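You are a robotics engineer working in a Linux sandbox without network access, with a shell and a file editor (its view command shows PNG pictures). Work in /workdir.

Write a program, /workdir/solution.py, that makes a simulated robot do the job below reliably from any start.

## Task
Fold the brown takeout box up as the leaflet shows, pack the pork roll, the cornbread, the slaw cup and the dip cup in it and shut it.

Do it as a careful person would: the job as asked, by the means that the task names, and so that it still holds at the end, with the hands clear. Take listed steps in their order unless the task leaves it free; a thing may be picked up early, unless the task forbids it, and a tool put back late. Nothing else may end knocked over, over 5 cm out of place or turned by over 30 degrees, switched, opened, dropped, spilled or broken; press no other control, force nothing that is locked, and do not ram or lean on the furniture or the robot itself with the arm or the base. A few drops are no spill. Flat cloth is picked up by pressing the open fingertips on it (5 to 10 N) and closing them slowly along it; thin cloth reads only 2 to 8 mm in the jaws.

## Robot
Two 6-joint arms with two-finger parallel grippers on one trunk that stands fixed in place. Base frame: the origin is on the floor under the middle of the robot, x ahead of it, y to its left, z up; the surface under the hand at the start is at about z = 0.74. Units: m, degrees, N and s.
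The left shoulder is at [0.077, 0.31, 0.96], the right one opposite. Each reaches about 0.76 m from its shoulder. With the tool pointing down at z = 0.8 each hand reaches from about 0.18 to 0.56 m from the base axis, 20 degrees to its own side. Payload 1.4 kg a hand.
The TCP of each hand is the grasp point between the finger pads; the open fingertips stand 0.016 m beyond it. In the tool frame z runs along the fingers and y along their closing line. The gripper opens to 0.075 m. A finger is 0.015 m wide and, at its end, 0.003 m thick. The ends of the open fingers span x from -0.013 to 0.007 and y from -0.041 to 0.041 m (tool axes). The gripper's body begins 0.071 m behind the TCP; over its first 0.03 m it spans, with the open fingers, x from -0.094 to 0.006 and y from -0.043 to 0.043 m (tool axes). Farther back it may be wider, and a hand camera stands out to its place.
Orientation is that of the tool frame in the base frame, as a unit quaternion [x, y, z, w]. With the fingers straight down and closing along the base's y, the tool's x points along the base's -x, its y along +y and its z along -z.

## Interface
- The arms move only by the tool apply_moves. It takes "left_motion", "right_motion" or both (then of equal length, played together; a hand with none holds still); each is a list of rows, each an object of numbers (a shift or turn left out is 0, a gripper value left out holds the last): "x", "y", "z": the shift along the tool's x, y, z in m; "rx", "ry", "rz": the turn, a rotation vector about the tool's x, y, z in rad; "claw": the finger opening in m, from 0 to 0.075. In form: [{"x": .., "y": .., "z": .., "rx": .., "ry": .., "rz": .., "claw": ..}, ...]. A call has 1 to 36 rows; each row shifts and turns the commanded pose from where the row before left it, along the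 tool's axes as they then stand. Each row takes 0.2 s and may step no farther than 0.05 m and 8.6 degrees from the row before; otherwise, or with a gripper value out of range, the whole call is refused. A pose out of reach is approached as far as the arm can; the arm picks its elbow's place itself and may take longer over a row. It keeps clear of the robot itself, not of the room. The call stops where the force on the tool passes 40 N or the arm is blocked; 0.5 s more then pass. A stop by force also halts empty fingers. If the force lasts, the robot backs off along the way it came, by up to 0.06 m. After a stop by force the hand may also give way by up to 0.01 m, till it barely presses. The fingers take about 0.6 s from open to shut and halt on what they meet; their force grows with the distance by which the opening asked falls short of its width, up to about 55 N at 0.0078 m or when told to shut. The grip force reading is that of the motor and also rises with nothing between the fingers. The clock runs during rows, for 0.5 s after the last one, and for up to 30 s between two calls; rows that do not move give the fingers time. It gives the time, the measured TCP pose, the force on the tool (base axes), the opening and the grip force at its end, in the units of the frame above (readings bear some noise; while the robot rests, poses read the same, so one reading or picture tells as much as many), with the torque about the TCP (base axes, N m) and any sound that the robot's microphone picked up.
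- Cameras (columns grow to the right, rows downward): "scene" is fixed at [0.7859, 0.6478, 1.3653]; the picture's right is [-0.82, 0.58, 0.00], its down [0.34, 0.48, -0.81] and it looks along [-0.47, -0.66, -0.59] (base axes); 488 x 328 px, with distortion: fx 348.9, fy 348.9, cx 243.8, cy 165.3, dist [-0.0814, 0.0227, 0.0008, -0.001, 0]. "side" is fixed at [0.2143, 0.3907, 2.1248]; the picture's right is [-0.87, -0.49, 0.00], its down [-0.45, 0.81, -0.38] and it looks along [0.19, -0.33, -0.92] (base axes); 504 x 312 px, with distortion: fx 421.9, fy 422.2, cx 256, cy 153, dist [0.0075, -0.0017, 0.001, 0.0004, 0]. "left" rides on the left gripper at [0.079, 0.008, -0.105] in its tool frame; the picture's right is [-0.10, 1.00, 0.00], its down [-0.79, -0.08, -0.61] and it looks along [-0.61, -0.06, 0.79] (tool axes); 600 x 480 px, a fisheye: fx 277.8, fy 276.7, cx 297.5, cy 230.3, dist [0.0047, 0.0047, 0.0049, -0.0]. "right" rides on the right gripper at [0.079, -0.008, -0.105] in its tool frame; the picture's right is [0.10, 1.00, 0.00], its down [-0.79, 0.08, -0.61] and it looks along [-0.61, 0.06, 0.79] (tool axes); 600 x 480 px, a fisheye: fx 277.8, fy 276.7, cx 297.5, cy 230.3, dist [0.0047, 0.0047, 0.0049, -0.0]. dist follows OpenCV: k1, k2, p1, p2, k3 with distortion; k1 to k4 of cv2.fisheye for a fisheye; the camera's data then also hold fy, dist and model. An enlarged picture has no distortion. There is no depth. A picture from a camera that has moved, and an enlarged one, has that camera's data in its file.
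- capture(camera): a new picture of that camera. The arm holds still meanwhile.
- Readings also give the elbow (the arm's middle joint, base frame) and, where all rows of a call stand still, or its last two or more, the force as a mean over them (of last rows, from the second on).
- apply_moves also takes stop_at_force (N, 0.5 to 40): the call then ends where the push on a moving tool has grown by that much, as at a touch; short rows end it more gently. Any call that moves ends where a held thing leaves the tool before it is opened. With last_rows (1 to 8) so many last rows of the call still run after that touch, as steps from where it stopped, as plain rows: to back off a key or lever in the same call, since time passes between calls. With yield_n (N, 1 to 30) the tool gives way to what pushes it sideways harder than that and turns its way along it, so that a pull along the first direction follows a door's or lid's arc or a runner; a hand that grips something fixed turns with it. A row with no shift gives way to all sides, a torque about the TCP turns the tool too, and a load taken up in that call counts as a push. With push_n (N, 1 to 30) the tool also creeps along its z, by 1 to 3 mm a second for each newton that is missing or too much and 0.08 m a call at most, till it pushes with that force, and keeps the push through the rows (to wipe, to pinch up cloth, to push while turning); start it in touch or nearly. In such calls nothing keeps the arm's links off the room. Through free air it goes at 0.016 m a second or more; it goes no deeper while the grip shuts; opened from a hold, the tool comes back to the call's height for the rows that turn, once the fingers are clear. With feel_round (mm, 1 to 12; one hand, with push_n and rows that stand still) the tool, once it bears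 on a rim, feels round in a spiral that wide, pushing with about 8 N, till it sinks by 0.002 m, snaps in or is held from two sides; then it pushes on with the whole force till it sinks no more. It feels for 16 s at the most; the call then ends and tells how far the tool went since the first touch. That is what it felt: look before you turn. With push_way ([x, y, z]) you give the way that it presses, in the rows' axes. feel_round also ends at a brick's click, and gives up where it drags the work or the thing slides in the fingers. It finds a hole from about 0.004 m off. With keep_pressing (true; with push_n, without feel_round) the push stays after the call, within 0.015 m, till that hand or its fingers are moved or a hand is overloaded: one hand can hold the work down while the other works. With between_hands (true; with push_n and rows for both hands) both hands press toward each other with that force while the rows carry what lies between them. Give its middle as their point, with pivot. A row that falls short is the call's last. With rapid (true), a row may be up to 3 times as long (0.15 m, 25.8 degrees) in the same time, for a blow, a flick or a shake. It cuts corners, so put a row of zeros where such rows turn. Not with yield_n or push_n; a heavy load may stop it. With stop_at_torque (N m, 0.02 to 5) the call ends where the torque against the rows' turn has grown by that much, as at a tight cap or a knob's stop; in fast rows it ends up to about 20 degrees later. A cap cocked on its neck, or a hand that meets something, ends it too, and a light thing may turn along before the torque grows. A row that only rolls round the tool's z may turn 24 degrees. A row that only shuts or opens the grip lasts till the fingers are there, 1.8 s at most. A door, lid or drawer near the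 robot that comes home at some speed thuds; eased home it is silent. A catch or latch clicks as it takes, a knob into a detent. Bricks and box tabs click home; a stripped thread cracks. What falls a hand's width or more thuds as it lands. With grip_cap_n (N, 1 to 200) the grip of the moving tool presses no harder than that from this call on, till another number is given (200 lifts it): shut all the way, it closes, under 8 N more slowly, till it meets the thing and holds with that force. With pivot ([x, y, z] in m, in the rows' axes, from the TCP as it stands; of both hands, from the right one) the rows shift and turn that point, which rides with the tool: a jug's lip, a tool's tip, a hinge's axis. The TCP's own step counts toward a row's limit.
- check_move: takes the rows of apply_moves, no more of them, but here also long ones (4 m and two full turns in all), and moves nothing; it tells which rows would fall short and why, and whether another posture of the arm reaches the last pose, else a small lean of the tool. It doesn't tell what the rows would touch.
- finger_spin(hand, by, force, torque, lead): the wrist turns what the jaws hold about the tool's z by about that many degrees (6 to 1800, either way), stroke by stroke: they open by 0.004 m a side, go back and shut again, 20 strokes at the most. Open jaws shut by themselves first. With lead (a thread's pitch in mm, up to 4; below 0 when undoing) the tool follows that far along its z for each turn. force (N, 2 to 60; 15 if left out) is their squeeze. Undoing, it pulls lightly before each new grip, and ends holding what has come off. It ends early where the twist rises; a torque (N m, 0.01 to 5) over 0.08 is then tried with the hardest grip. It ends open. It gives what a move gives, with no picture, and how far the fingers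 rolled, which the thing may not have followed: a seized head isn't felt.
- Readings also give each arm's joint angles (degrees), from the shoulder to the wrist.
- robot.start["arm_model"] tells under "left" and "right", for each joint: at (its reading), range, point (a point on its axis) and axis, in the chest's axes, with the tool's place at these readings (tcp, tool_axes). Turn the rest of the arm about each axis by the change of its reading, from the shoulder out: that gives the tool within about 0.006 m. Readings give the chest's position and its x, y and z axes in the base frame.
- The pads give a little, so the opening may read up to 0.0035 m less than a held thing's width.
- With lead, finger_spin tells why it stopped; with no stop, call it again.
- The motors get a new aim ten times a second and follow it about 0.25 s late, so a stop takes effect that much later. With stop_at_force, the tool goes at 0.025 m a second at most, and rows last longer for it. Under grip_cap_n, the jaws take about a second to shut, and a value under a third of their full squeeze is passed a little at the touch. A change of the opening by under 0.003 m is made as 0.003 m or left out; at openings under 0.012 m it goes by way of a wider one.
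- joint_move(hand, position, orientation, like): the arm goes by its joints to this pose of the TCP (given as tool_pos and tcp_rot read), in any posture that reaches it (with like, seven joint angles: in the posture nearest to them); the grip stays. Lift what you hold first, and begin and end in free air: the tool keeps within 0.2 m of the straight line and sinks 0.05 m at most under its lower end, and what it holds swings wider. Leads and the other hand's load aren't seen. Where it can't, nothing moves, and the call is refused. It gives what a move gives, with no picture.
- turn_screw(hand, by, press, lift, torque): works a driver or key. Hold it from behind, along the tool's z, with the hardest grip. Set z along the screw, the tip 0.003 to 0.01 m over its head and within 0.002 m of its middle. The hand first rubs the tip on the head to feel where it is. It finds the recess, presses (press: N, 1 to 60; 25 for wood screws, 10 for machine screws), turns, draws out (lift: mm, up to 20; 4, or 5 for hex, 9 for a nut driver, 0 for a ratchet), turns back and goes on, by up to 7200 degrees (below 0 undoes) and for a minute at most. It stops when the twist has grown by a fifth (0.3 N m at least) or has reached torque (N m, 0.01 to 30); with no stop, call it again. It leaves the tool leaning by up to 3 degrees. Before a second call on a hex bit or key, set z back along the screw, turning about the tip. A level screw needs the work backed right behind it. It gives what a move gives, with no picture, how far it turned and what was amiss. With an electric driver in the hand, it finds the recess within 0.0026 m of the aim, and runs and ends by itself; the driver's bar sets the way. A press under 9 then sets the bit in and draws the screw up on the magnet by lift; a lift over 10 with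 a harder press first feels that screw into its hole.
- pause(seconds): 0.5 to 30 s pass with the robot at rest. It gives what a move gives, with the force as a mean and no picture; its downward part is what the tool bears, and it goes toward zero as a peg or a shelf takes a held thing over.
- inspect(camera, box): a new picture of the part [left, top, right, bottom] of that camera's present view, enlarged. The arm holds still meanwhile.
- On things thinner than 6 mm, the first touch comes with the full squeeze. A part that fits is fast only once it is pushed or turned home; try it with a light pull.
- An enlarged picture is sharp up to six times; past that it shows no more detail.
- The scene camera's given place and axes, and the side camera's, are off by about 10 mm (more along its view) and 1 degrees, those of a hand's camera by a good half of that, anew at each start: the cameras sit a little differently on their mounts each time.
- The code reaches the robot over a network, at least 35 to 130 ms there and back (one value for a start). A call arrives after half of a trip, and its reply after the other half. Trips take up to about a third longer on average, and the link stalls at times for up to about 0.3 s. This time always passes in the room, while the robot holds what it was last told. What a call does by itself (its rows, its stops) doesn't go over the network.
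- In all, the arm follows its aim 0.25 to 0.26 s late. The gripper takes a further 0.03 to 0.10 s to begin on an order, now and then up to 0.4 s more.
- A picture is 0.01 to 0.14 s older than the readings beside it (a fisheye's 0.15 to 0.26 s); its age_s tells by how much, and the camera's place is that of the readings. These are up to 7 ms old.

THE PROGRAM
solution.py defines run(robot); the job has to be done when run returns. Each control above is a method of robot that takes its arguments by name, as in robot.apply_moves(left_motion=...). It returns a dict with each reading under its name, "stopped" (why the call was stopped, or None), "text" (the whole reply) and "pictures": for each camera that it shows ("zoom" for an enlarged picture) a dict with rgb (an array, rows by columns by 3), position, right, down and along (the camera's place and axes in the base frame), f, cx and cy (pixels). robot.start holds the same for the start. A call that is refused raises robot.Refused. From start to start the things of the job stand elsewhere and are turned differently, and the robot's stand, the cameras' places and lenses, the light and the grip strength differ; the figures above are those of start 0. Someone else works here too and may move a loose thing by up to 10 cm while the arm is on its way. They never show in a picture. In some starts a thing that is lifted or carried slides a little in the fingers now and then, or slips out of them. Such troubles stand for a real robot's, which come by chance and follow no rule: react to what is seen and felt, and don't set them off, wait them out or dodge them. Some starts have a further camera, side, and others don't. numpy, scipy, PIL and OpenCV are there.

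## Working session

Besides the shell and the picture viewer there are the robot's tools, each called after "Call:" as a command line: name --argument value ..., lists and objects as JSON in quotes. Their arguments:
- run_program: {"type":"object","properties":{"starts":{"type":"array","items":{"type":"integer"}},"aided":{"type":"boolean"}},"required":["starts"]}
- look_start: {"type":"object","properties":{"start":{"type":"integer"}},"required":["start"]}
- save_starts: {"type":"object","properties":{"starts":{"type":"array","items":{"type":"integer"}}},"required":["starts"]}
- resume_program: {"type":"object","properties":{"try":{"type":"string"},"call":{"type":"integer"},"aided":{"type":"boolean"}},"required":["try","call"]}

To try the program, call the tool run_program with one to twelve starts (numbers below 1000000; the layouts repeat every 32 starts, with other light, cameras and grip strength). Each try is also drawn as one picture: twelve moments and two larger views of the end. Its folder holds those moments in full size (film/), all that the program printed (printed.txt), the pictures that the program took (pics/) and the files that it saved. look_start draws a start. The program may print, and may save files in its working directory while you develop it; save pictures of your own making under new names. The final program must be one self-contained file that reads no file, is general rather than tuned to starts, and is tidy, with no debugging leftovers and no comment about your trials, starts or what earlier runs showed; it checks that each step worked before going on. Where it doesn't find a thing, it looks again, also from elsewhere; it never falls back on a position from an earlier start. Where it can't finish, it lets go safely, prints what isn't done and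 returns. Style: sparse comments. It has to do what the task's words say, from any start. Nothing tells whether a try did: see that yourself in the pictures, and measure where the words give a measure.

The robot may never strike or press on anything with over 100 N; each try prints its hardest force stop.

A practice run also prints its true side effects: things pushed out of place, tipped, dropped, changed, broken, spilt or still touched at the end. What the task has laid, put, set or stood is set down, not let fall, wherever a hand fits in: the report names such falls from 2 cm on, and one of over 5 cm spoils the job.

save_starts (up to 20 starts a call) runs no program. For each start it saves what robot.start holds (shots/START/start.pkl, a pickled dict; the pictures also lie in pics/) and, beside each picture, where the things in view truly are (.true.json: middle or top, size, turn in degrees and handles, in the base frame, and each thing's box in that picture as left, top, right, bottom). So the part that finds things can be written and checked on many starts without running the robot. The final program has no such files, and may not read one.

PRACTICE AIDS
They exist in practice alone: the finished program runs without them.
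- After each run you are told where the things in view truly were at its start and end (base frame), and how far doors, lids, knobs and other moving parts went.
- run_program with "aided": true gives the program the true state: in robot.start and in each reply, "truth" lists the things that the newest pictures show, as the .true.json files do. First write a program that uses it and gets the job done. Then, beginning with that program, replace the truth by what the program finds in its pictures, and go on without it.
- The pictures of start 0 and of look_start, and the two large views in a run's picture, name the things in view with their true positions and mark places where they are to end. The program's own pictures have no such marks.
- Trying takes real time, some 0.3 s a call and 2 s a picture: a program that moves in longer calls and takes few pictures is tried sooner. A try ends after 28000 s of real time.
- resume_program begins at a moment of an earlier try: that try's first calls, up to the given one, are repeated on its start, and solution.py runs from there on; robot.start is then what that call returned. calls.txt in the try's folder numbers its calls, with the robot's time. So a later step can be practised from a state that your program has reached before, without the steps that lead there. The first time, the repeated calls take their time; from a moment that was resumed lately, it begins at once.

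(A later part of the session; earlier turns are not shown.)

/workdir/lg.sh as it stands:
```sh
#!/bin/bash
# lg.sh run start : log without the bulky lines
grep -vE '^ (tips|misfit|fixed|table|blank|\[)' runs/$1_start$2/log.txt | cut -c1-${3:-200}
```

```bash
cd /workdir && cat src/f_cell.py; cat dbg/dbg.py; cat ed.py
```

```text
# How unsure the places of a fixed camera and of a hand's camera are, in metres and radians.
ROUGH, FINE = ((0.012, 0.02), (0.012, 0.07)), ((0.0005, 0.001), (0.002, 0.006))
REACHES = 0.04, 0.025, 0.015, 0.008, 0.004, 0.002


class Cell:
    """What is known of the things on the table, and the moves and pictures by which it is learnt."""

    def __init__(self, robot):
        self.robot, self.lenses = robot, robot.start['pictures']
        self.arms = Arm(robot, 'right'), Arm(robot, 'left')
        self.arms[0].other, self.arms[1].other = self.arms[::-1]
        self.gains = {name: balance(picture) for name, picture in self.lenses.items()}
        self.fixed = {name: told_pose(picture) for name, picture in self.lenses.items() if name not in SIDE}
        self.box, self.leaflet, self.table = Box(0.4, 0, 180), None, None
        self.foods, self.packed, self.focus = {}, {}, vec(0, 0.05, 0.02)

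    def contents(self, box):
        return [Food(name, *box.w(x, y, 0)[:2], box.yaw + turn, TABLE + CARD) for name, (x, y, turn) in self.packed.items()]

    def things(self, but=(), box=None):
        """The slabs that the arms must keep off; till all is surveyed, they are taken generously."""
        slabs = self.leaflet.slabs() if self.leaflet else []
        if not self.table:
            return [(middle, R, half + 0.025) for middle, R, half in slabs] + [(vec(0.5, 0, TABLE), np.eye(3), vec(1, 1, 0.045))]
        return slabs + [slab for food in [*self.foods.values(), *self.contents(box or self.box)] if food.name not in but for slab in food.slabs()]

    def balls(self, arm):
        return cloud(arm, arm.q, ik(arm.name, *arm.cmd)[0], arm.claw)

    def way_to(self, arm, tip, R, claw=0.0, other=None):
        way = route(arm, arm.q, arm.joints(tip, R), self.box, self.things(), other or self.balls(arm.other), max(claw, arm.claw))
        return np.r_[[arm.q], way]

    def travel(self, arm, tip, R, claw=0.0, way=None):
        if arm.adrift:
            arm.resync()
        arm.shift, arm.bias, arm.burden = ZERO, np.zeros(6), ZERO
        arm.take_stock()
        way = self.way_to(arm, tip, R, claw) if way is None else way
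        arm.path([Point(*pose, claw=claw) for pose in thin(arm, way)], step=0.048, turn=8.4, grip_cap_n=200)

    def rest(self, arm, target, others=()):
        other = [np.concatenate(part) for part in zip(bulk(*self.balls(arm.other)), *others)]
        q = plan_rest(arm, self.lenses[arm.name], target, self.box, self.things(), [eye for eye, _ in self.fixed.values()], other)
        self.travel(arm, *arm.pose(q), arm.claw)
        arm.watched = target

    def watch(self, arms=None, target=None):
        target = self.box.w(self.focus) if target is None else target
        for arm in arms or sorted(self.arms, key=lambda a: -a.pos[2]):
            if arm.watched is None or norm(arm.watched - target) > 0.1:
                self.rest(arm, target)

    def make_way(self, arm, balls):
        if ball_gap(*self.balls(arm), *balls) < 0.06:
            self.rest(arm, self.box.w(self.focus), [bulk(*balls)])

    def clear_for(self, arm, poses):
        """Gets the other arm out of the way of this one's points."""
        q = np.array([arm.joints(*point[:2]) for point in poses])
        self.make_way(arm.other, cloud(arm, q, [loaded(arm.name, a, point[2]) for a, point in zip(q, poses)], WIDE))

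    def shot(self, name, doubts=FINE, zoom=None, picture=None):
        """A new picture; of a fixed camera, the part that shows the given points."""
        self.arms[0].calm()
        arm = {arm.name: arm for arm in self.arms}.get(name)
        eye, R = arm.camera(arm.q) if arm else self.fixed[name]
        if zoom is not None and not arm:
            uv, size = project(self.lenses[name], (zoom - eye) @ R), np.array(self.lenses[name]['rgb'].shape[1::-1])
            part = np.r_[np.clip(uv.min(0) - 10, 0, size - 60), np.clip(uv.max(0) + 10, 60, size)]
            picture = self.robot.inspect(camera=name, box=part.astype(int).tolist())['pictures']['zoom']
        picture = picture or self.robot.capture(camera=name)['pictures'][name]
        balls = [np.concatenate(part) for part in zip(*(a.body(a.q, a.width, screen) for a in self.arms))]
        return Shot(picture, (eye, R), doubts[bool(arm)], self.gains[name], balls, TRUNK)

    def shots(self, P, hands=None):
        return [self.shot(name, zoom=P) for name in [*self.fixed, *(arm.name for arm in hands or self.arms)]]

    def around(self, margin):
        return np.concatenate([self.box.rim() + way * margin for way in (UP, *hor(vec(0, 90, 180, 270)))])

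    def find_things(self):
        """Finds the blank and the leaflet roughly, from other places if need be."""
        shots = [self.shot(name, ROUGH, picture=picture) for name, picture in self.lenses.items()]
        for y, turn in ((0.42, 20), (0.22, 0), (0.32, 45), (None, None)):
            box = find_blank(shots)
            self.leaflet = find_leaflet(shots) if box else None
            if self.leaflet:
                self.box = box
                return
            for arm in self.arms if y else ():
                self.travel(arm, vec(0.27, y * SIDE[arm.name], 1.0), rz(-turn * SIDE[arm.name]) @ frame(lean(0, 15), hor(180)), WIDE)
            shots = [self.shot(name, ROUGH) for name in self.lenses]
        raise Failed('the blank and its leaflet are not to be seen')

    def fingertips(self, arm, pictures):
        """The pixels of the open fingers' tips on which several pictures agree."""
        tips = []
        for y in vec(-1, 1) * (arm.width / 2 + 0.0013):
            guess, lower = (arm.tip_pixel(pictures[0], y, arm.cal, back) for back in (0, 0.01))
            found = [find_fingertip(picture, self.gains[arm.name], guess, guess - lower) for picture in pictures]
            found = np.reshape([uv for uv in found if uv is not None], (-1, 2))
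            log('   tips', arm.name, guess, (found - guess).T)  #D
            found = found[(norm(found - found[:, None]) < 1.5).sum(1) > max(1, len(found) / 2)]
            tips += [(y, *np.median(found, 0))] if len(found) else []
        return tips

    def calibrate(self):
        """Learns each arm's errors from its camera's views of the blank."""
        views, pictures, tips = ({arm: [] for arm in self.arms} for _ in range(3))
        for count in (8, 4, 4):
            for arm in [arm for arm in self.arms if len(views[arm]) < 6 or not tips[arm]]:
                tour = plan_views(arm, self.lenses[arm.name], self.box, self.things(), count)
                self.make_way(arm.other, cloud(arm, tour, tour, WIDE))
                for q in tour:
                    self.travel(arm, *arm.pose(q), WIDE)
                    shot = self.shot(arm.name, ROUGH)
                    pictures[arm].append(shot.lens)
                    if refine(self.box, [shot], REACHES, ZERO)[0] >= 45:
                        views[arm].append((arm.q, self.box.b(shot.eye), self.box.R.T @ shot.R))
            if min(map(len, views.values())) >= 4:
                calibrate(self.arms, self.box, views, tips, self.lenses)
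                tips = {arm: self.fingertips(arm, pictures[arm]) for arm in self.arms}
                note('views', views={a.name: views[a] for a in views}, tips={a.name: tips[a] for a in tips}, box=self.box.pose)  #D
                misfit = calibrate(self.arms, self.box, views, tips, self.lenses)
                log('   misfit %.2f' % misfit, [len(v) for v in views.values()], self.box.pose * [1000, 1000, 1], *[a.cal / CAL_SIGMA for a in self.arms])  #D
                if misfit < 2 and all(len(views[arm]) >= 6 and tips[arm] for arm in self.arms):
                    return
        raise Failed('the hands\' cameras have seen too little of the blank')

    def survey(self):
        """Brings the cameras and the arms into one frame and finds all things in it."""
        self.find_things()
        self.calibrate()
        self.watch()
        for name in self.fixed:
            shot = self.shot(name, ROUGH, self.around(0.04))
            count = refine(self.box, [shot], REACHES, ZERO)[0]
            log('   fixed', name, count, (shot.eye - self.fixed[name][0]) * 1000, np.degrees(logm(shot.R @ self.fixed[name][1].T)))  #D
            self.fixed[name] = (shot.eye, shot.R) if count > 50 else None
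        self.fixed = {name: pose for name, pose in self.fixed.items() if pose}
        shots = [self.shot(name) for name in [*self.fixed, *SIDE]]
        locate(self.leaflet, shots, (0.03, 0.03, 5), (0.02, 0.012, 0.008), 1000)
        table = find_table(shots[:len(self.fixed)] or shots, self.box)
        self.find_foods(Food.KINDS, self.box.w(0, -0.36, 0), 0.36)
        table.bear(np.concatenate([self.box.w(PANELS['base'][3]), [self.leaflet.c]] + [food.balls()[0] for food in self.foods.values()]))
        self.table = table

    def spot(self, name, shots, near, spread, floor=TABLE):
        """Looks for one food in the pictures."""
        others = [slab for food in [*self.foods.values(), *self.contents(self.box)] if food.name != name for slab in food.slabs()]
        others += self.leaflet.slabs() + (self.box.shape() if name == 'pork roll' and floor == TABLE else [])
        found = find_food(name, [shot.without(others) for shot in shots], near, spread, self.box.slabs(), floor)
        note('food', name=name, shots=shots, near=near, spread=spread, others=others, floor=floor, found=found, box=self.box, leaflet=self.leaflet)  #D
        found = judge_food(self, name, found, near, spread, floor)  #D
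        return found

    def find_foods(self, names, near, spread):
        """Finds the foods on the table round that place, else further off."""
        names = sorted(names, key=lambda name: name == 'pork roll')
        for shift, wider in ((ZERO, 0), (vec(0, 0.15, 0), 0.1), (vec(0.1, -0.15, 0), 0.2), (vec(-0.1, 0, 0), 0.3)):
            self.watch(target=near + shift)
            shots = self.shots(near + hor(np.arange(0, 360, 45)) * (spread + wider))
            for name in list(names):
                self.foods.pop(name, None)
                found = self.spot(name, shots, near, spread + wider)
                if found:
                    self.foods[name] = found
                    names.remove(name)
            if not names:
                return
        raise Failed(f'the {names[0]} is not to be seen')

    def look(self, turned=(), spread=0.0, hands=None):
        """Fits the box to new pictures: its pose within the spread, and the hinges that may have turned far."""
        if not hands:
            self.watch()
        shots = [shot.without(self.things()) for shot in self.shots(self.around(spread + 0.02), hands)]
        note('look', shots=shots, box=self.box, turned=turned, spread=spread, things=self.things(), still=bool(hands))  #D
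        seen = fit_box(self.box, shots, turned, spread) or fit_box(self.box, shots, turned, 0.13)
        seen = judge(self, seen)  #D
        if not seen:
            raise Failed('the box is not to be made out')

    def glance(self, arm):
        """Checks from close by that the box is where it was, and takes up the arm's small error."""
        shot = self.shot(arm.name).without(self.things())
        note('glance', shots=[shot], box=self.box, things=self.things(), arm=arm.name, tip=arm.pos)  #D
        tip, box = (arm.pos - shot.eye) @ shot.R, self.box.bent({})
        count = refine(box, [shot], (0.008, 0.004, 0.002), ZERO, {name: 2 for name in NAMES if box.angles[name]})[0]
        share, seen = outline_share(box, [shot])
        log('   glance', arm.name, count, '%.2f' % share, seen, (shot.eye + shot.R @ tip - arm.pos) * 1000)  #D
        if seen > 40 and share < 0.3:
            raise Failed('the box has moved')
        if count > 30:
            arm.shift = arm.shift + capped(shot.eye + shot.R @ tip - arm.pos, 0.005)


import pickle, time, sys, traceback, resource
np.set_printoptions(suppress=True, linewidth=220, precision=1)
LOG = None
TAP = None
def log(*a):
    global LOG
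    LOG = LOG or open('log.txt', 'w')
    print(re.sub(r' +', ' ', ' '.join(str(x) for x in a)).replace('[ ', '['), file=LOG, flush=True)
LONG = {'back wall': 'back', 'right back ear': 'near back ear', 'right side': 'near', 'left back ear': 'far back ear', 'lid': 'lid', 'left side': 'far', 'right lid wing': 'near wing', 'front wall': 'front',
        'left lid wing': 'far wing', 'right front ear': 'near front ear', 'wall top': 'top', 'inner wall': 'inner', 'left front ear': 'far front ear', 'lid flap': 'flap'}
def abbr(n): return ''.join(w[0] for w in n.split()) if ' ' in n else n
class Tap:
    def __init__(s, robot, n=0):
        s.r, s.start, s.Refused, s.n, s.t = robot, robot.start, robot.Refused, n, 0
        s.now, s.known, s.off, s.last = {}, {}, None, robot.start
        s.take(robot.start, True)
        for p in s.start.get('pictures', {}).values(): p['call'] = 0
    def take(s, r, moved):
        if moved: s.now = {}
        for t in r.get('truth') or []:
            if t['name'] == 'brown takeout box': s.now['box'] = (*t['centre'][:2], t['yaw'], t['tilt'])
            elif 'now' in t: s.now[LONG[t['name'][18:]]] = t['now']
            elif t['name'] in Food.KINDS: s.now[t['name']] = (*t['centre'], t['yaw'], t['tilt'])
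        s.known.update(s.now)
    def __getattr__(s, name):
        def call(**kw):
            try: r = getattr(s.r, name)(**kw)
            except s.Refused as e:
                log('REFUSED', name, e); raise
            s.n += 1; s.last = r; s.t = r.get('t', s.t)
            s.take(r, name not in ('capture', 'inspect'))
            for p in (r.get('pictures') or {}).values(): p['call'] = s.n
            if name not in ('capture', 'inspect'):
                x = ' | '.join(l for l in r['text'].split('\n') if not l.startswith(('t:', 'left_', 'right_', 'left joints', 'right joints', 'chest', 'stops so far', 'truth')))[:330]
                if r.get('stopped') or 'heard' in x or 'out of reach' in x or name == 'joint_move': log('  !!', s.n, name, x)
            return r
        return call
def tstr(name=None):
    o = TAP.now; b = o.get('box')
    out = f"<{b[0]*1000:.0f} {b[1]*1000:.0f} {b[2] % 360:.0f}{' t%d' % b[3] if b[3] else ''}> " if b else ''
    keys = [k for k in NAMES if k in o and (k in name if isinstance(name, (list, tuple)) else k == name if name else abs(o[k]) > 1.6)]
    return out + ' '.join(f'{abbr(k)}={o[k]:.0f}' for k in keys)
def fstr(name):
    f = TAP.now.get(name)
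    return '<%.0f %.0f %.0f %.0f t%.0f>' % (f[0] * 1000, f[1] * 1000, f[2] * 1000, f[3], f[4]) if f else '<?>'
def say(arm, t, tip, slid):
    names = CHAIN if t.name == 'inner' else ['back', 'lid'] if t.name == 'lid' else ['back', 'lid', 'flap'] if isinstance(t, Cage) else [t.name]
    rel = {'near': ['near front ear'], 'far': ['far front ear']}.get(t.name, [t.name.split()[0]] if 'ear' in t.name.split() else ['back', 'lid'] if 'wing' in t.name else [])
    log('    ', TAP.n, abbr(t.name), ' '.join('%.0f' % t.box.angles[n] for n in names), 'err', np.round((arm.pos - tip) @ t.box.R * 1000).astype(int), 'pin', np.round((slid @ t.box.R * 1000)[:2]).astype(int), tstr(list(names) + rel))
def st(tag, p, a):
    c, Q = a.pose(a.q); w = a.width; s = np.sign(Q[:, 1] @ p.M[:, 0]); d = Q[:, 1] * s * (w / 2 + 0.001)
    O = p.box.bent({p.name: 0}).hinge(p.name)[0]; c = c + Q[:, 0] * p.corner
    f = lambda v: '(%.1f %.1f)' % tuple(((v - O) @ p.M * 1000)[::2])
    log('    ', TAP.n, tag, 'A', f(c - d), 'B', f(c + d), 'phi %.1f' % np.degrees(np.arcsin(unit(d)[2])), 'w %.1f' % (w * 1e3), 'sq', a.squeeze, tstr(CHAIN if p.name == 'top' else p.name))
class Pk(pickle.Pickler):
    def persistent_id(s, o):
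        if isinstance(o, type) and globals().get(o.__name__) is o and o.__module__ == Box.__module__: return o.__name__
        if o is TAP and o is not None: return 'TAP'
class Un(pickle.Unpickler):
    def persistent_load(s, k): return globals()[k]
NOTES = None
def note(kind, **data):
    global NOTES
    NOTES = NOTES or open('notes.pkl', 'wb')
    if 'shots' in data: data['shots'] = [(*s.args, {k: v for k, v in s.lens.items() if k != 'rgb'}) for s in data['shots']]
    Pk(NOTES).dump(dict(data, kind=kind, call=TAP.n, truth=dict(TAP.now), known=dict(TAP.known), off=TAP.off)); NOTES.flush()
OVERRIDE = True
def true_pose():
    b = TAP.now.get('box')
    return None if b is None or TAP.off is None else vec(*b[:3]) + TAP.off
def judge(cell, seen):
    box, p = cell.box, true_pose()
    if p is None:
        log('  LOOK', TAP.n, seen, box.pose * [1000, 1000, 1], ' '.join('%s=%.0f' % (abbr(k), v) for k, v in box.angles.items() if v)); return seen
    e = box.pose - p; e[2] = wrap(e[2])
    bad = norm(e[:2]) > 0.008 or abs(e[2]) > 2.5 or not seen
    wrong = [k for k in NAMES if k in TAP.now and abs(TAP.now[k] - box.angles[k]) > 8 and not (k in ('top', 'inner') and box.angles['front'] > 60)]
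    log('  LOOK', TAP.n, seen, 'err', e * [1000, 1000, 1], ' '.join('%s=%.0f/%s' % (abbr(k), v, '%.0f' % TAP.now[k] if k in TAP.now else '?') for k, v in box.angles.items() if v or abs(TAP.now.get(k, 0)) > 2), 'WRONG' * bool(bad or wrong), wrong or '')
    if OVERRIDE:
        if bad: box.set(*p)
        box.angles.update({k: TAP.now[k] for k in wrong})
        return True
    return seen
def judge_food(cell, name, found, near, spread, floor):
    f = TAP.now.get(name)
    if TAP.off is None and 'box' in TAP.known:
        TAP.off = cell.box.pose - TAP.known['box'][:3]; TAP.off[2] = wrap(TAP.off[2]); log('  off', TAP.off * [1000, 1000, 1])
    if f is None:
        log('  FOOD', TAP.n, name, found and found.pose * [1000, 1000, 1], found and '%.2f %.0f' % found.fit); return found
    true = Food(name, *(vec(*f[:2]) + TAP.off[:2]), f[3], floor)
    there = (np.abs(true.c - near)[:2] < spread).all()
    e = None
    if found:
        e = found.pose - true.pose; per = true.turns()[1]; e[2] = 0 if true.round else (e[2] + per / 2) % per - per / 2
    bad = there != bool(found) and (not found or norm(e[:2]) > 0.015) or found and (norm(e[:2]) > 0.015 or abs(e[2]) > 10)
    log('  FOOD', TAP.n, name, 'err', None if e is None else e * [1000, 1000, 1], found and '%.2f %.0f' % found.fit, 'WRONG' * bool(bad), '' if there else 'not there')
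    return (true if there else None) if bad and OVERRIDE else found
class Halt(Exception): pass
HALT = lambda job, step: False
def checkpoint(job, step):
    log('== %s (try %d) call %d t %.0f cpu %.0f' % (step, job.tries[step] + 1, TAP.n, TAP.t, time.process_time()), job.box.pose * [1000, 1000, 1])
    with open('ck_%d.pkl' % TAP.n, 'wb') as f:
        pics = job.lenses; job.lenses = {k: dict(p, rgb=np.broadcast_to(np.uint8(0), p['rgb'].shape).shape) for k, p in pics.items()}
        Pk(f).dump((job, TAP.n, TAP.off, TAP.known, RANDOM.bit_generator.state)); job.lenses = pics
    if HALT(job, step): raise Halt()
def load_job(path):
    job, TAP.n, TAP.off, TAP.known, RANDOM.bit_generator.state = Un(open(path, 'rb')).load()
    job.lenses = {k: dict(p, rgb=np.zeros(p['rgb'], np.uint8)) for k, p in job.lenses.items()}
    return job
RESUME = None
EXTRA = None
_print = print
def print(*a, **k):
    if 'file' not in k: log('PRINT', *a)
    _print(*a, **k)
def run(robot):
    global TAP
    TAP = Tap(robot)
    job = load_job(RESUME) if RESUME else Job(TAP)
    try:
        try:
            if not RESUME: job.survey()
            EXTRA(job) if EXTRA else job.work()
        except (Failed, robot.Refused) as reason:
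            print(f'Stopped: {reason}. Not done: {", ".join(job.left())}.')
            job.free_hands()
    except Halt: pass
    except Exception: log(traceback.format_exc())
    log('END call', TAP.n, 't', TAP.t, 'cpu %.0f' % time.process_time(), 'mem', resource.getrusage(0).ru_maxrss // 1024, ' '.join('%s=%.0f' % (abbr(k), TAP.known[k]) for k in NAMES if k in TAP.known))
def sub(f,a,b,n=1):
    import glob
    f=glob.glob('/workdir/src/'+f+'*.py')[0] if '/' not in f else f
    s=open(f).read(); assert s.count(a)>=1,('missing',f,a); assert n==0 or s.count(a)==n,('count',f,a,s.count(a)); open(f,'w').write(s.replace(a,b))
```

```bash
cd /workdir && sed -n 1,200p src/b_model.py
```

```text
def mirrored(points):
    return [(-x, y) for x, y in points[::-1]]


def both_halves(points):
    return points + mirrored(points)


def make_panels():
    """Parent, hinge point, way out from the hinge and outline of each panel on the flat blank."""
    ear = [(104.8, 88.3), (152.5, 88.3), (152.5, 128), (142.3, 147.7), (104.8, 147.7)]
    wing = [(97, 150.7), (106, 152.4), (115, 158.7), (124, 169), (133, 182.7), (141.5, 200.4), (141.5, 293), (97, 310)]
    side = [(101.6, -88.8), (154.4, -88.8), (154.4, 88.8), (101.6, 88.8)]
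    table = {
        'base': (None, (0, 0), (0, 1), both_halves([(101.6, -91.5), (101.6, 91.8)])),
        'front': ('base', (0, -91.5), (0, -1), both_halves([(102.6, -144.6), (102.6, -91.5)])),
        'top': ('front', (0, -144.6), (0, -1), both_halves([(99, -151.3), (99, -144.6)])),
        'inner': ('top', (0, -151.3), (0, -1), both_halves([(95.9, -202), (98.7, -151.3)])),
        'back': ('base', (0, 91.8), (0, 1), both_halves([(101.1, 91.8), (101.1, 144.7)])),
        'lid': ('back', (0, 144.7), (0, 1), both_halves([(97.2, 144.7), (97.2, 317.6)])),
        'flap': ('lid', (0, 317.6), (0, 1), both_halves([(91.5, 317.6), (80, 362)])),
    }
    for name, s, turn in (('near', 1, list), ('far', -1, mirrored)):
        table[name] = 'base', (s * 101.6, 0), (s, 0), turn(side)
        table[name + ' back ear'] = name, (s * 128.6, 88.3), (0, 1), turn(ear)
        table[name + ' front ear'] = name, (s * 128.6, -88.3), (0, -1), turn([(x, -y) for x, y in ear[::-1]])
        table[name + ' wing'] = 'lid', (s * 97, 247), (s, 0), turn(wing)
    return {name: (parent, vec(*hinge, 0) / 1000, vec(*out, 0), np.c_[outline, np.zeros(len(outline))] / 1000)
            for name, (parent, hinge, out, outline) in table.items()}


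PANELS = make_panels()


def rim_of(outline, gap):
    """Points along a convex outline that runs anticlockwise, and the ways out from them."""
    points, ways = [], []
    for a, b in zip(outline, np.roll(outline, -1, 0)):
        count = int(round(norm(b - a) / gap))
        points += [a + (b - a) * (k + 0.5) / count for k in range(count)]
        ways += [np.cross(unit(b - a), UP)] * count
    return np.array(points), np.array(ways)


def sides_of(outline):
    """Rows (a, b, c) for which a x + b y + c is the distance outside each side."""
    ways = np.cross(unit(np.roll(outline, -1, 0) - outline), UP)
    return np.resize(np.c_[ways[:, :2], -(ways * outline).sum(1)], (8, 3))


def lineage(name):
    return [name] + lineage(PANELS[name][0]) if PANELS[name][0] else []


NAMES = list(PANELS)
SIDES = np.array([sides_of(panel[3]) for panel in PANELS.values()])
CARRIES = np.array([[hinge in lineage(name) for hinge in NAMES] for name in NAMES])
RIMS = [rim_of(panel[3], 0.009) for panel in PANELS.values()]
RIM, RIM_OUT = (np.concatenate(part) for part in zip(*RIMS))
OWNER = np.repeat(np.arange(len(NAMES)), [len(rim[0]) for rim in RIMS])


def across(P, eye, along, out):
    """Ways out from edges, square to them and to the lines of sight."""
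    N = unit(np.cross(along, P - eye))
    return N * np.sign((N * out).sum(-1))[:, None]


class Placed:
    """Something that stands on the table."""

    floor = TABLE

    def __init__(self, x, y, yaw):
        self.set(x, y, yaw)

    def set(self, x, y, yaw):
        self.c, self.yaw, self.R = vec(x, y, self.floor), yaw, rz(yaw)

    @property
    def pose(self):
        return vec(*self.c[:2], self.yaw)

    def w(self, *p):
        return self.c + np.array(p[0] if len(p) == 1 else p, float) @ self.R.T

    def b(self, p):
        return (p - self.c) @ self.R


class Box(Placed):
    tint = 'card'

    def __init__(self, x, y, yaw, angles=None):
        super().__init__(x, y, yaw)
        self.angles = dict.fromkeys(PANELS, 0.0) | (angles or {})

    def bent(self, angles):
        return Box(*self.pose, self.angles | angles)

    def moved(self, pose):
        return Box(*pose, self.angles)

    def place(self, name, above=None):
        """Turn and shift that carry the panel from the flat blank to where it is."""
        parent, hinge, out, _ = PANELS[name]
        if parent is None:
            return self.R, self.c + UP * CARD / 2
        R, t = above or self.place(parent)
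        turned = R @ expm(vec(out[1], -out[0], 0) * np.radians(self.angles[name]))
        return turned, t + (R - turned) @ hinge

    def places(self):
        found = {}
        for name, panel in PANELS.items():
            found[name] = self.place(name, found.get(panel[0]))
        return [np.array(part) for part in zip(*found.values())]

    def hinge(self, name):
        """Middle of the hinge, and the panel's axes: out from the hinge, along it, off the inner face."""
        R, t = self.place(name)
        _, hinge, out, _ = PANELS[name]
        return t + R @ hinge, R @ np.array([out, (-out[1], out[0], 0), UP]).T

    def slab(self, name, place=None):
        R, t = place or self.place(name)
        outline = PANELS[name][3]
        low, high = outline.min(0), outline.max(0)
        return t + R @ (low + high) / 2, R, (high - low + UP * CARD) / 2

    def slabs(self, skip=()):
        """The panels that stand up from the table."""
        slabs = [self.slab(name, place) for name, place in zip(NAMES, zip(*self.places())) if name not in skip]
        return [s for s in slabs if s[0][2] > TABLE + CARD]

    def shape(self):
        return [self.slab(name, place) for name, place in zip(NAMES, zip(*self.places()))]

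    def rim(self):
        R, t = self.places()
        return np.einsum('nij,nj->ni', R[OWNER], RIM) + t[OWNER]

    def edges(self, eye, picked=slice(None)):
        """The panels' outlines as seen from there: points, ways out, and whether card lies before or behind them."""
        R, t = self.places()
        rim, rim_out, owner = RIM[picked], RIM_OUT[picked], OWNER[picked]
        local = np.einsum('pji,pj->pi', R, eye - t)
        sight = local[owner] - rim
        face = np.sign(sight[:, 2]) * -np.sign((sight * rim_out).sum(1))
        out, up = np.einsum('nij,nj->ni', R[owner], rim_out), R[owner, :, 2]
        P = np.einsum('nij,nj->ni', R[owner], rim) + t[owner] + up * face[:, None] * CARD / 2
        N = across(P, eye, np.cross(up, out), out + up * face[:, None])
        rays = (P + N * 0.003 - eye) @ R
        depth = -local[:, None, 2] / (rays[..., 2] + 1e-12)
        hit = ((local[:, None] + rays * depth[..., None] + UP) @ SIDES.transpose(0, 2, 1)).max(-1) < 0.001
        hit[owner, np.arange(len(owner))] = False
        return P, N, (hit & (depth < 0.992)).any(0), hit.any(0)

    def contour(self, eye):
        P, N, _, backed = self.edges(eye)
        return P[~backed], N[~backed], OWNER[~backed]

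    def marks(self, eye, gap):
        """Tints, the points where they should show or not, and the weights of these."""
        P, N, _ = self.contour(eye if self.slabs() else self.c + 100 * UP)
        P, N = (a[::len(a) // (30 if gap > 0.03 else 60) + 1] for a in (P, N))
        N = N * gap * np.resize([0.5, 1.4, 0.9], (len(N), 1))
        return [('card', P - N, 1.2), ('card', P + N, -0.8)]


class Leaflet(Placed):
    FOOT, HALF, HEIGHT, TILT = vec(0, -0.0965, 0.002), 0.21, 0.297, rx(62.5)
    DRAWINGS = (-0.098, 0.052, 0.025), (0.102, 0.045, 0.022), (0.152, 0.143, 0.015), (-0.148, 0.222, 0.01)

    def sheet(self, u, v):
        return self.w(self.FOOT + np.stack(np.broadcast_arrays(u, v, 0), -1) @ self.TILT.T)

    def slabs(self):
        sheet = self.sheet(0, self.HEIGHT / 2), self.R @ self.TILT, vec(self.HALF + 0.01, self.HEIGHT / 2 + 0.01, 0.012)
        return [sheet, (self.w(0, 0.01, 0.01), self.R, vec(self.HALF, 0.095, 0.01))]

    def marks(self, eye, gap):
        def border(out, top):
            u, v = np.linspace(-0.19, 0.19, 10), np.linspace(0.02, top, 5)
            return np.r_[self.sheet(u, -out), self.sheet(self.HALF + out, v), self.sheet(-self.HALF - out, v)]

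        brown = [self.sheet(u + r * cosd(a), v + r * sind(a)) for u, v, r in self.DRAWINGS for a in (45, 135, 225, 315)]
        white = self.sheet(*np.meshgrid((-0.18, -0.02, 0.04, 0.17), (0.03, 0.07))).reshape(-1, 3)
        return [('paper', np.r_[border(-min(gap, 0.015), 0.28), white], 1), ('paper', border(gap, 0.1), -0.7), ('card', np.array(brown), 1.5)]


class Food(Placed):
    KINDS = {'pork roll': ('card', 0.125, 0.052, 0.038), 'cornbread': ('yellow', 0.052, 0.052, 0.034),
             'slaw cup': ('green', 0.056, 0.056, 0.04), 'dip cup': ('red', 0.05, 0.05, 0.032)}

    def __init__(self, name, x, y, yaw, floor=TABLE):
        self.name, self.floor, self.tint, self.size = name, floor, self.KINDS[name][0], vec(*self.KINDS[name][1:])
        self.round, self.long = 'cup' in name, name == 'pork roll'
```

```bash
cd /workdir && ./lg.sh 088 12 170 | sed -n '/== near (try 1)/,$p' | head -150
```

```text
== near (try 1) call 65 t 83 cpu 8 [277.6 -109.4 140.2]
 try near [390. -70. 140.2] cost 8.56 merit 0.81
 carry 0.80 cornbread left [4.5 0. 12. ] [0.7 0. -0.7] [575. 300. 23.] -0
 FOOD 71 cornbread err [-1.9 0.8 0.3] 0.90 74 
 seen [-1. 2.4 0. ] 3.2
 shut 46.0 2.5 [-3.2 2.5 -7.4] <575 54 757 27 t0>
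 leg 46.0 3.0 [-5.5 3.8 -20.8] <572 55 762 27 t1>
 leg 46.0 2.4 [-5.5 1.7 -9.6] <575 306 775 23 t0>
 down 46.0 [-1.1 1. -6. ] <579 305 758 23 t1>
 carry 0.99 dip cup left [0. 0. 9.6] [0. 0. -1.] [425. 195. 0.] 15
 FOOD 90 dip cup err [2.8 0.7 0. ] 0.98 72 
 seen [1.4 0.7 0. ] 0.0
 shut 48.300000000000004 7.3 [-2.4 1.6 -2.8] <402 149 756 -171 t0>
 leg 48.300000000000004 7.2 [-3.3 3. -4.5] <401 150 774 -171 t1>
 leg 48.300000000000004 7.3 [-5. 4. -3.3] <422 201 775 -156 t1>
 down 48.300000000000004 [-1.1 -0.6 -2.9] <426 198 756 -156 t1>
 haul -inf None 1 [277.6 -109.4 140.2] [390. -70. 140.2]
 drag 1.00 right
 glance right 34 1.00 32 [0.6 -0.8 2. ]
 left [-1.2 0.3 0.4] <366 -80 139> 
 fit 0.95 497
 LOOK 120 True err [0.1 0.3 -0.1] 
 try near [410. -70. 138.1] cost 4.63 merit 0.82
 haul -inf None 1 [361.7 -83.1 138.1] [410. -70. 138.1]
 drag 1.00 right
 glance right 75 0.96 77 [0.4 -0.5 0.8]
 left [-1.4 1.5 1.8] <404 -67 138> 
 fit 0.96 575
 LOOK 135 True err [-0.1 -0.7 0.8] 
 nip 1.00 near right level -2.0 top 40 [0. 0. -1.] [0. 1. 0.]
 glance right 60 0.98 53 [1. -1.5 1.1]
 142 press A (-10.6 -0.3) B (66.3 -2.7) phi -1.8 w 74.9 sq 0.0 <404 -67 138> near=0
 143 close A (-5.1 -0.5) B (55.3 -2.8) phi -2.2 w 58.5 sq 3.2 <402 -65 139> near=0
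 144 top A (-5.6 -1.1) B (37.4 34.8) phi 39.8 w 54.0 sq 0.0 <402 -65 139> near=6
 fit 0.95 364
 LOOK 149 True err [-0.1 -0.3 0. ] near=6/6 
 nip 1.00 near right level -2.0 top 40 [0. 0. -1.] [0. 1. 0.]
 glance right 60 0.98 54 [1. -1.9 1.2]
 157 press A (-9.7 -0.4) B (67.1 -2.8) phi -1.8 w 74.9 sq 0.0 <402 -66 139> near=6
 158 close A (-5.0 -0.2) B (55.5 -2.6) phi -2.2 w 58.5 sq 3.9 <399 -63 139> near=6
 159 top A (-4.3 -0.8) B (38.6 34.6) phi 39.5 w 53.6 sq 0.0 <400 -63 139> near=13
 fit 0.95 360
 LOOK 164 True err [-0.7 -0.9 0.4] near=13/13 
 nip 1.00 near right level -2.0 top 40 [0. 0. -1.] [0. 1. 0.]
 glance right 60 0.98 57 [-1.3 -0.5 1.5]
 172 press A (-11.0 -0.0) B (65.9 -0.6) phi -0.5 w 74.9 sq 0.1 <400 -63 139> near=13
 173 close A (-6.8 -0.0) B (53.0 -0.9) phi -0.9 w 57.8 sq 5.9 <399 -63 139> near=14
 174 top A (-7.2 -0.6) B (35.0 34.4) phi 39.6 w 52.8 sq 0.6 <400 -64 139> near=51
 fit 0.96 362
 LOOK 179 True err [-0.3 -1. 0.4] near=22/22 
 pair 0.85 near left z [-0.4 0.2 -0.9] x [0. 1. 0.2] pin [-40. 0.] [0.5 -0.1 -0.9]
 pin right [5.7 -1. -4.1]
 glance left 70 0.97 66 [1.5 0.7 -2.1]
 191 near 22 err [-3 0 -2] pin [2 0] <400 -64 139> near=20 nfe=-0
 192 near 38 err [4 0 -5] pin [1 0] <400 -64 139> near=31 nfe=-0
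 193 near 38 err [0 -2 -2] pin [2 1] <400 -64 139> near=35 nfe=-0
 194 near 54 err [5 0 -3] pin [2 1] <400 -64 139> near=47 nfe=-0
 195 near 71 err [-3 0 4] pin [2 0] <400 -64 139> near=75 nfe=-0
 196 near 87 err [-1 0 1] pin [2 0] <400 -64 139> near=87 nfe=-0
 197 near 103 err [1 1 -1] pin [2 0] <400 -64 139> near=100 nfe=-0
 198 near 120 err [4 0 -4] pin [2 1] <400 -64 139> near=115 nfe=-0
 199 near 136 err [6 0 -4] pin [1 0] <400 -64 139> near=132 nfe=-0
 crease short 6.3 a 136.8 sunk 0.0 [1.8 0. 5.6] <400 -64 139> near=137
 crease short 6.1 a 140.9 sunk 4.1 [2.3 0. 11.2] <400 -64 139> near=140
 crease short 5.6 a 146.6 sunk 9.8 [2.7 0. 16. ] <400 -64 139> near=144
 crease short 5.9 a 150.2 sunk 13.4 [3.1 -0. 16. ] <400 -64 139> near=148
 crease short 6.0 a 153.7 sunk 16.9 [3.6 0. 16. ] <400 -64 139> near=151
 held <400 -64 139> near=151 nbe=-44 nfe=-44
 fit 0.94 644
 LOOK 214 True err [0.2 -0.8 0.6] near=86/85 nbe=-20/-20 nfe=-20/-20 
== far (try 1) call 214 t 273 cpu 26 [395.8 -68.2 138.8]
 nip 1.00 far right level -2.0 top 40 [0. 0. -1.] [0. -1. 0.]
 glance right 68 0.94 67 [0.3 -0.5 0.8]
 221 press A (-11.9 -1.1) B (64.9 -4.5) phi -2.5 w 74.9 sq 0.2 <400 -64 139> far=0
 222 close A (-5.7 -0.2) B (55.1 -2.8) phi -2.5 w 58.9 sq 5.9 <402 -65 139> far=1
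 223 top A (-4.8 -2.5) B (37.6 32.8) phi 39.8 w 53.2 sq 0.0 <400 -64 139> far=0
 fit 0.93 360
 LOOK 228 True err [-0.3 -0.3 0.4] near=85/85 nbe=-20/? nfe=-20/-20 
 nip 1.00 far right level -2.9 top 40 [0. 0. -1.] [0. -1. 0.]
 glance right 67 0.95 66 [-1.1 0.7 0.8]
 234 press A (-10.2 -0.6) B (66.6 -4.4) phi -2.8 w 74.9 sq 0.1 <400 -64 139> far=0
 235 close A (-4.0 -0.6) B (55.7 -3.5) phi -2.8 w 57.8 sq 0.0 <402 -65 139> far=0
 236 top A (-5.2 -2.8) B (37.9 32.9) phi 39.6 w 54.0 sq 0.1 <402 -65 139> far=0
 fit 0.94 362
 LOOK 241 True err [0.3 -0.8 0.2] near=85/85 nbe=-20/? nfe=-20/-20 
 nip 1.00 far right level -3.8 top 40 [0. 0. -1.] [0. -1. 0.]
 glance right 65 0.95 66 [-1.1 1.5 1. ]
 248 press A (-11.9 0.2) B (64.9 -4.1) phi -3.2 w 74.9 sq 0.1 <402 -65 139> far=0
 249 close A (-2.7 -0.7) B (57.4 -3.8) phi -3.0 w 58.1 sq 1.6 <406 -67 138> far=0
 250 top A (-3.5 -2.4) B (39.5 32.8) phi 39.2 w 53.6 sq 0.2 <406 -68 138> far=9
 fit 0.93 364
 LOOK 255 True err [0.3 0.1 0.7] near=85/85 nbe=-20/? nfe=-20/-20 far=10/9 
 nip 1.00 far right level -3.8 top 40 [0. 0. -1.] [0. -1. 0.]
 glance right 68 0.95 66 [-1.5 1.1 0.5]
 262 press A (-11.1 -1.2) B (65.4 -4.3) phi -2.3 w 74.5 sq 0.0 <406 -68 138> far=9
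 263 close A (-5.4 -0.7) B (54.6 -3.1) phi -2.3 w 58.1 sq 5.0 <410 -70 138> far=10
 264 top A (-4.8 -2.9) B (37.2 31.6) phi 39.3 w 52.4 sq 0.1 <409 -69 138> far=13
 fit 0.93 362
 LOOK 269 True err [-0.2 -0.3 0.5] near=85/85 nbe=-20/? nfe=-20/-20 far=13/13 
 nip 1.00 far right level -3.8 top 40 [0. 0. -1.] [0. -1. 0.]
 glance right 71 0.97 69 [-1.2 0.8 0.5]
 276 press A (-9.0 -0.9) B (67.9 -3.5) phi -1.9 w 74.9 sq 0.1 <409 -69 138> far=13
 277 close A (-5.2 -0.6) B (54.2 -3.1) phi -2.4 w 57.4 sq 2.5 <411 -71 138> far=13
 278 top A (-5.9 -2.7) B (36.5 31.3) phi 38.6 w 52.4 sq 0.5 <411 -71 138> far=47
 fit 0.94 362
 LOOK 283 True err [-0.1 -0.2 0.3] near=85/85 nbe=-21/? nfe=-20/-20 far=20/20 
 pair 0.77 far right z [-0.1 -0.5 -0.9] x [-0.2 0.9 -0.5] pin [40. 0.] [-0.3 0.7 -0.6]
 pin left [0.3 1. -4.1]
 glance right 41 0.95 39 [-0.6 1.1 -0.2]
 295 far 20 err [3 1 -5] pin [-1 -1] <410 -71 138> far=20 ffe=0
 296 far 37 err [-2 -1 -6] pin [-1 0] <410 -71 138> far=32 ffe=0
 297 far 53 err [-5 0 -2] pin [0 0] <410 -71 138> far=40 ffe=0
 298 far 70 err [-5 0 3] pin [-1 0] <410 -71 138> far=58 ffe=0
 299 far 86 err [-2 0 6] pin [-1 -1] <410 -71 138> far=76 ffe=0
 300 far 103 err [13 -1 2] pin [-3 -1] <410 -71 138> far=110 ffe=0
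 301 far 119 err [-2 -2 0] pin [-3 0] <410 -71 138> far=111 ffe=0
 302 far 136 err [-7 -2 1] pin [-3 0] <410 -71 138> far=120 ffe=0
 303 far 136 err [-1 -1 -2] pin [-3 -1] <410 -71 138> far=128 ffe=0
 crease short 2.0 a 137.4 sunk 0.0 [0.7 0. 5.6] <410 -71 138> far=135
 crease short 0.3 a 146.3 sunk 9.0 [0.8 0. 10.4] <410 -71 138> far=140
 crease short 0.3 a 149.6 sunk 12.2 [0.4 0. 10.8] <410 -71 138> far=143
 crease short 0.4 a 151.1 sunk 13.7 [0.5 -0. 10.9] <410 -71 138> far=144
 crease short 0.6 a 151.7 sunk 14.4 [0.5 0. 11. ] <410 -71 138> far=145
 crease short 0.1 a 152.9 sunk 15.6 [0.6 -0. 11. ] <410 -71 138> far=146
 held <410 -71 138> near=85 nbe=-20 nfe=-20 far=146 fbe=-27 ffe=-27
 fit 0.91 732
 LOOK 319 True err [0.6 -1.2 0.4] near=85/85 nbe=-21/? nfe=-20/-20 far=85/85 fbe=-10/-10 ffe=-10/? 
== far front ear (try 1) call 319 t 400 cpu 35 [406.2 -74.6 137.6]
 try far front ear [370. -70. 133.2] cost 3.95 merit 0.37
 try far front ear [350. -30. 109.2] cost 4.04 merit 0.71
 haul 1.00 right 1 [406.2 -74.6 137.6] [350. -30. 109.2]
 glance right 94 0.75 118 [1.1 -0.9 1.3]
 wall near 2.7 20.3 <410 -70 138> near=84 nbe=-20 nfe=-20 far=85 fbe=-10
 left [14.4 -4.2 1.5] <394 -21 120 t3> back=3 near=84 nbe=-20 nfe=-20 far=85 fbe=-10
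 fit 0.91 688
 LOOK 339 True err [1.3 0.1 -0. ] near=82/81 nbe=-21/-20 nfe=-20/-20 far=85/85 fbe=-10/-10 ffe=-10/? 
 try near [370. -90. 141.2] cost 4.18 merit 0.88
 carry 0.78 dip cup left [1. -3.7 12.5] [0.2 -0.7 -0.7] [680. 255. 15.] 15
 FOOD 345 dip cup err [2.2 -3.7 0. ] 0.89 72 
 seen [-2.2 -3.1 0. ] 0.0
 shut 49.0 5.8 [0.5 -0.5 -1.4] <425 199 756 -156 t0>
 leg 49.0 5.7 [-0.1 0.3 -1.7] <425 199 831 -156 t0>
 leg 49.0 5.8 [-0.1 1. -3.2] <682 262 778 -141 t0>
 down 49.0 [4.8 0.2 -2.2] <687 265 759 -141 t2>
 carry 0.86 pork roll left [4.1 0. 11.4] [0.4 0. -0.9] [590. 180. 129.5] -45
 FOOD 364 pork roll err [-1.5 -2. -1.5] 0.98 91 
 seen [-3.7 0.2 0. ] -1.0
 shut 45.199999999999996 3.3 [-1.9 0. -2.2] <557 206 759 174 t0>
 leg 45.199999999999996 3.3 [-3.4 1.3 -12.5] <555 206 767 174 t1>
 leg 44.8 3.7 [1.2 1. -1.2] <596 183 779 130 t1>
```

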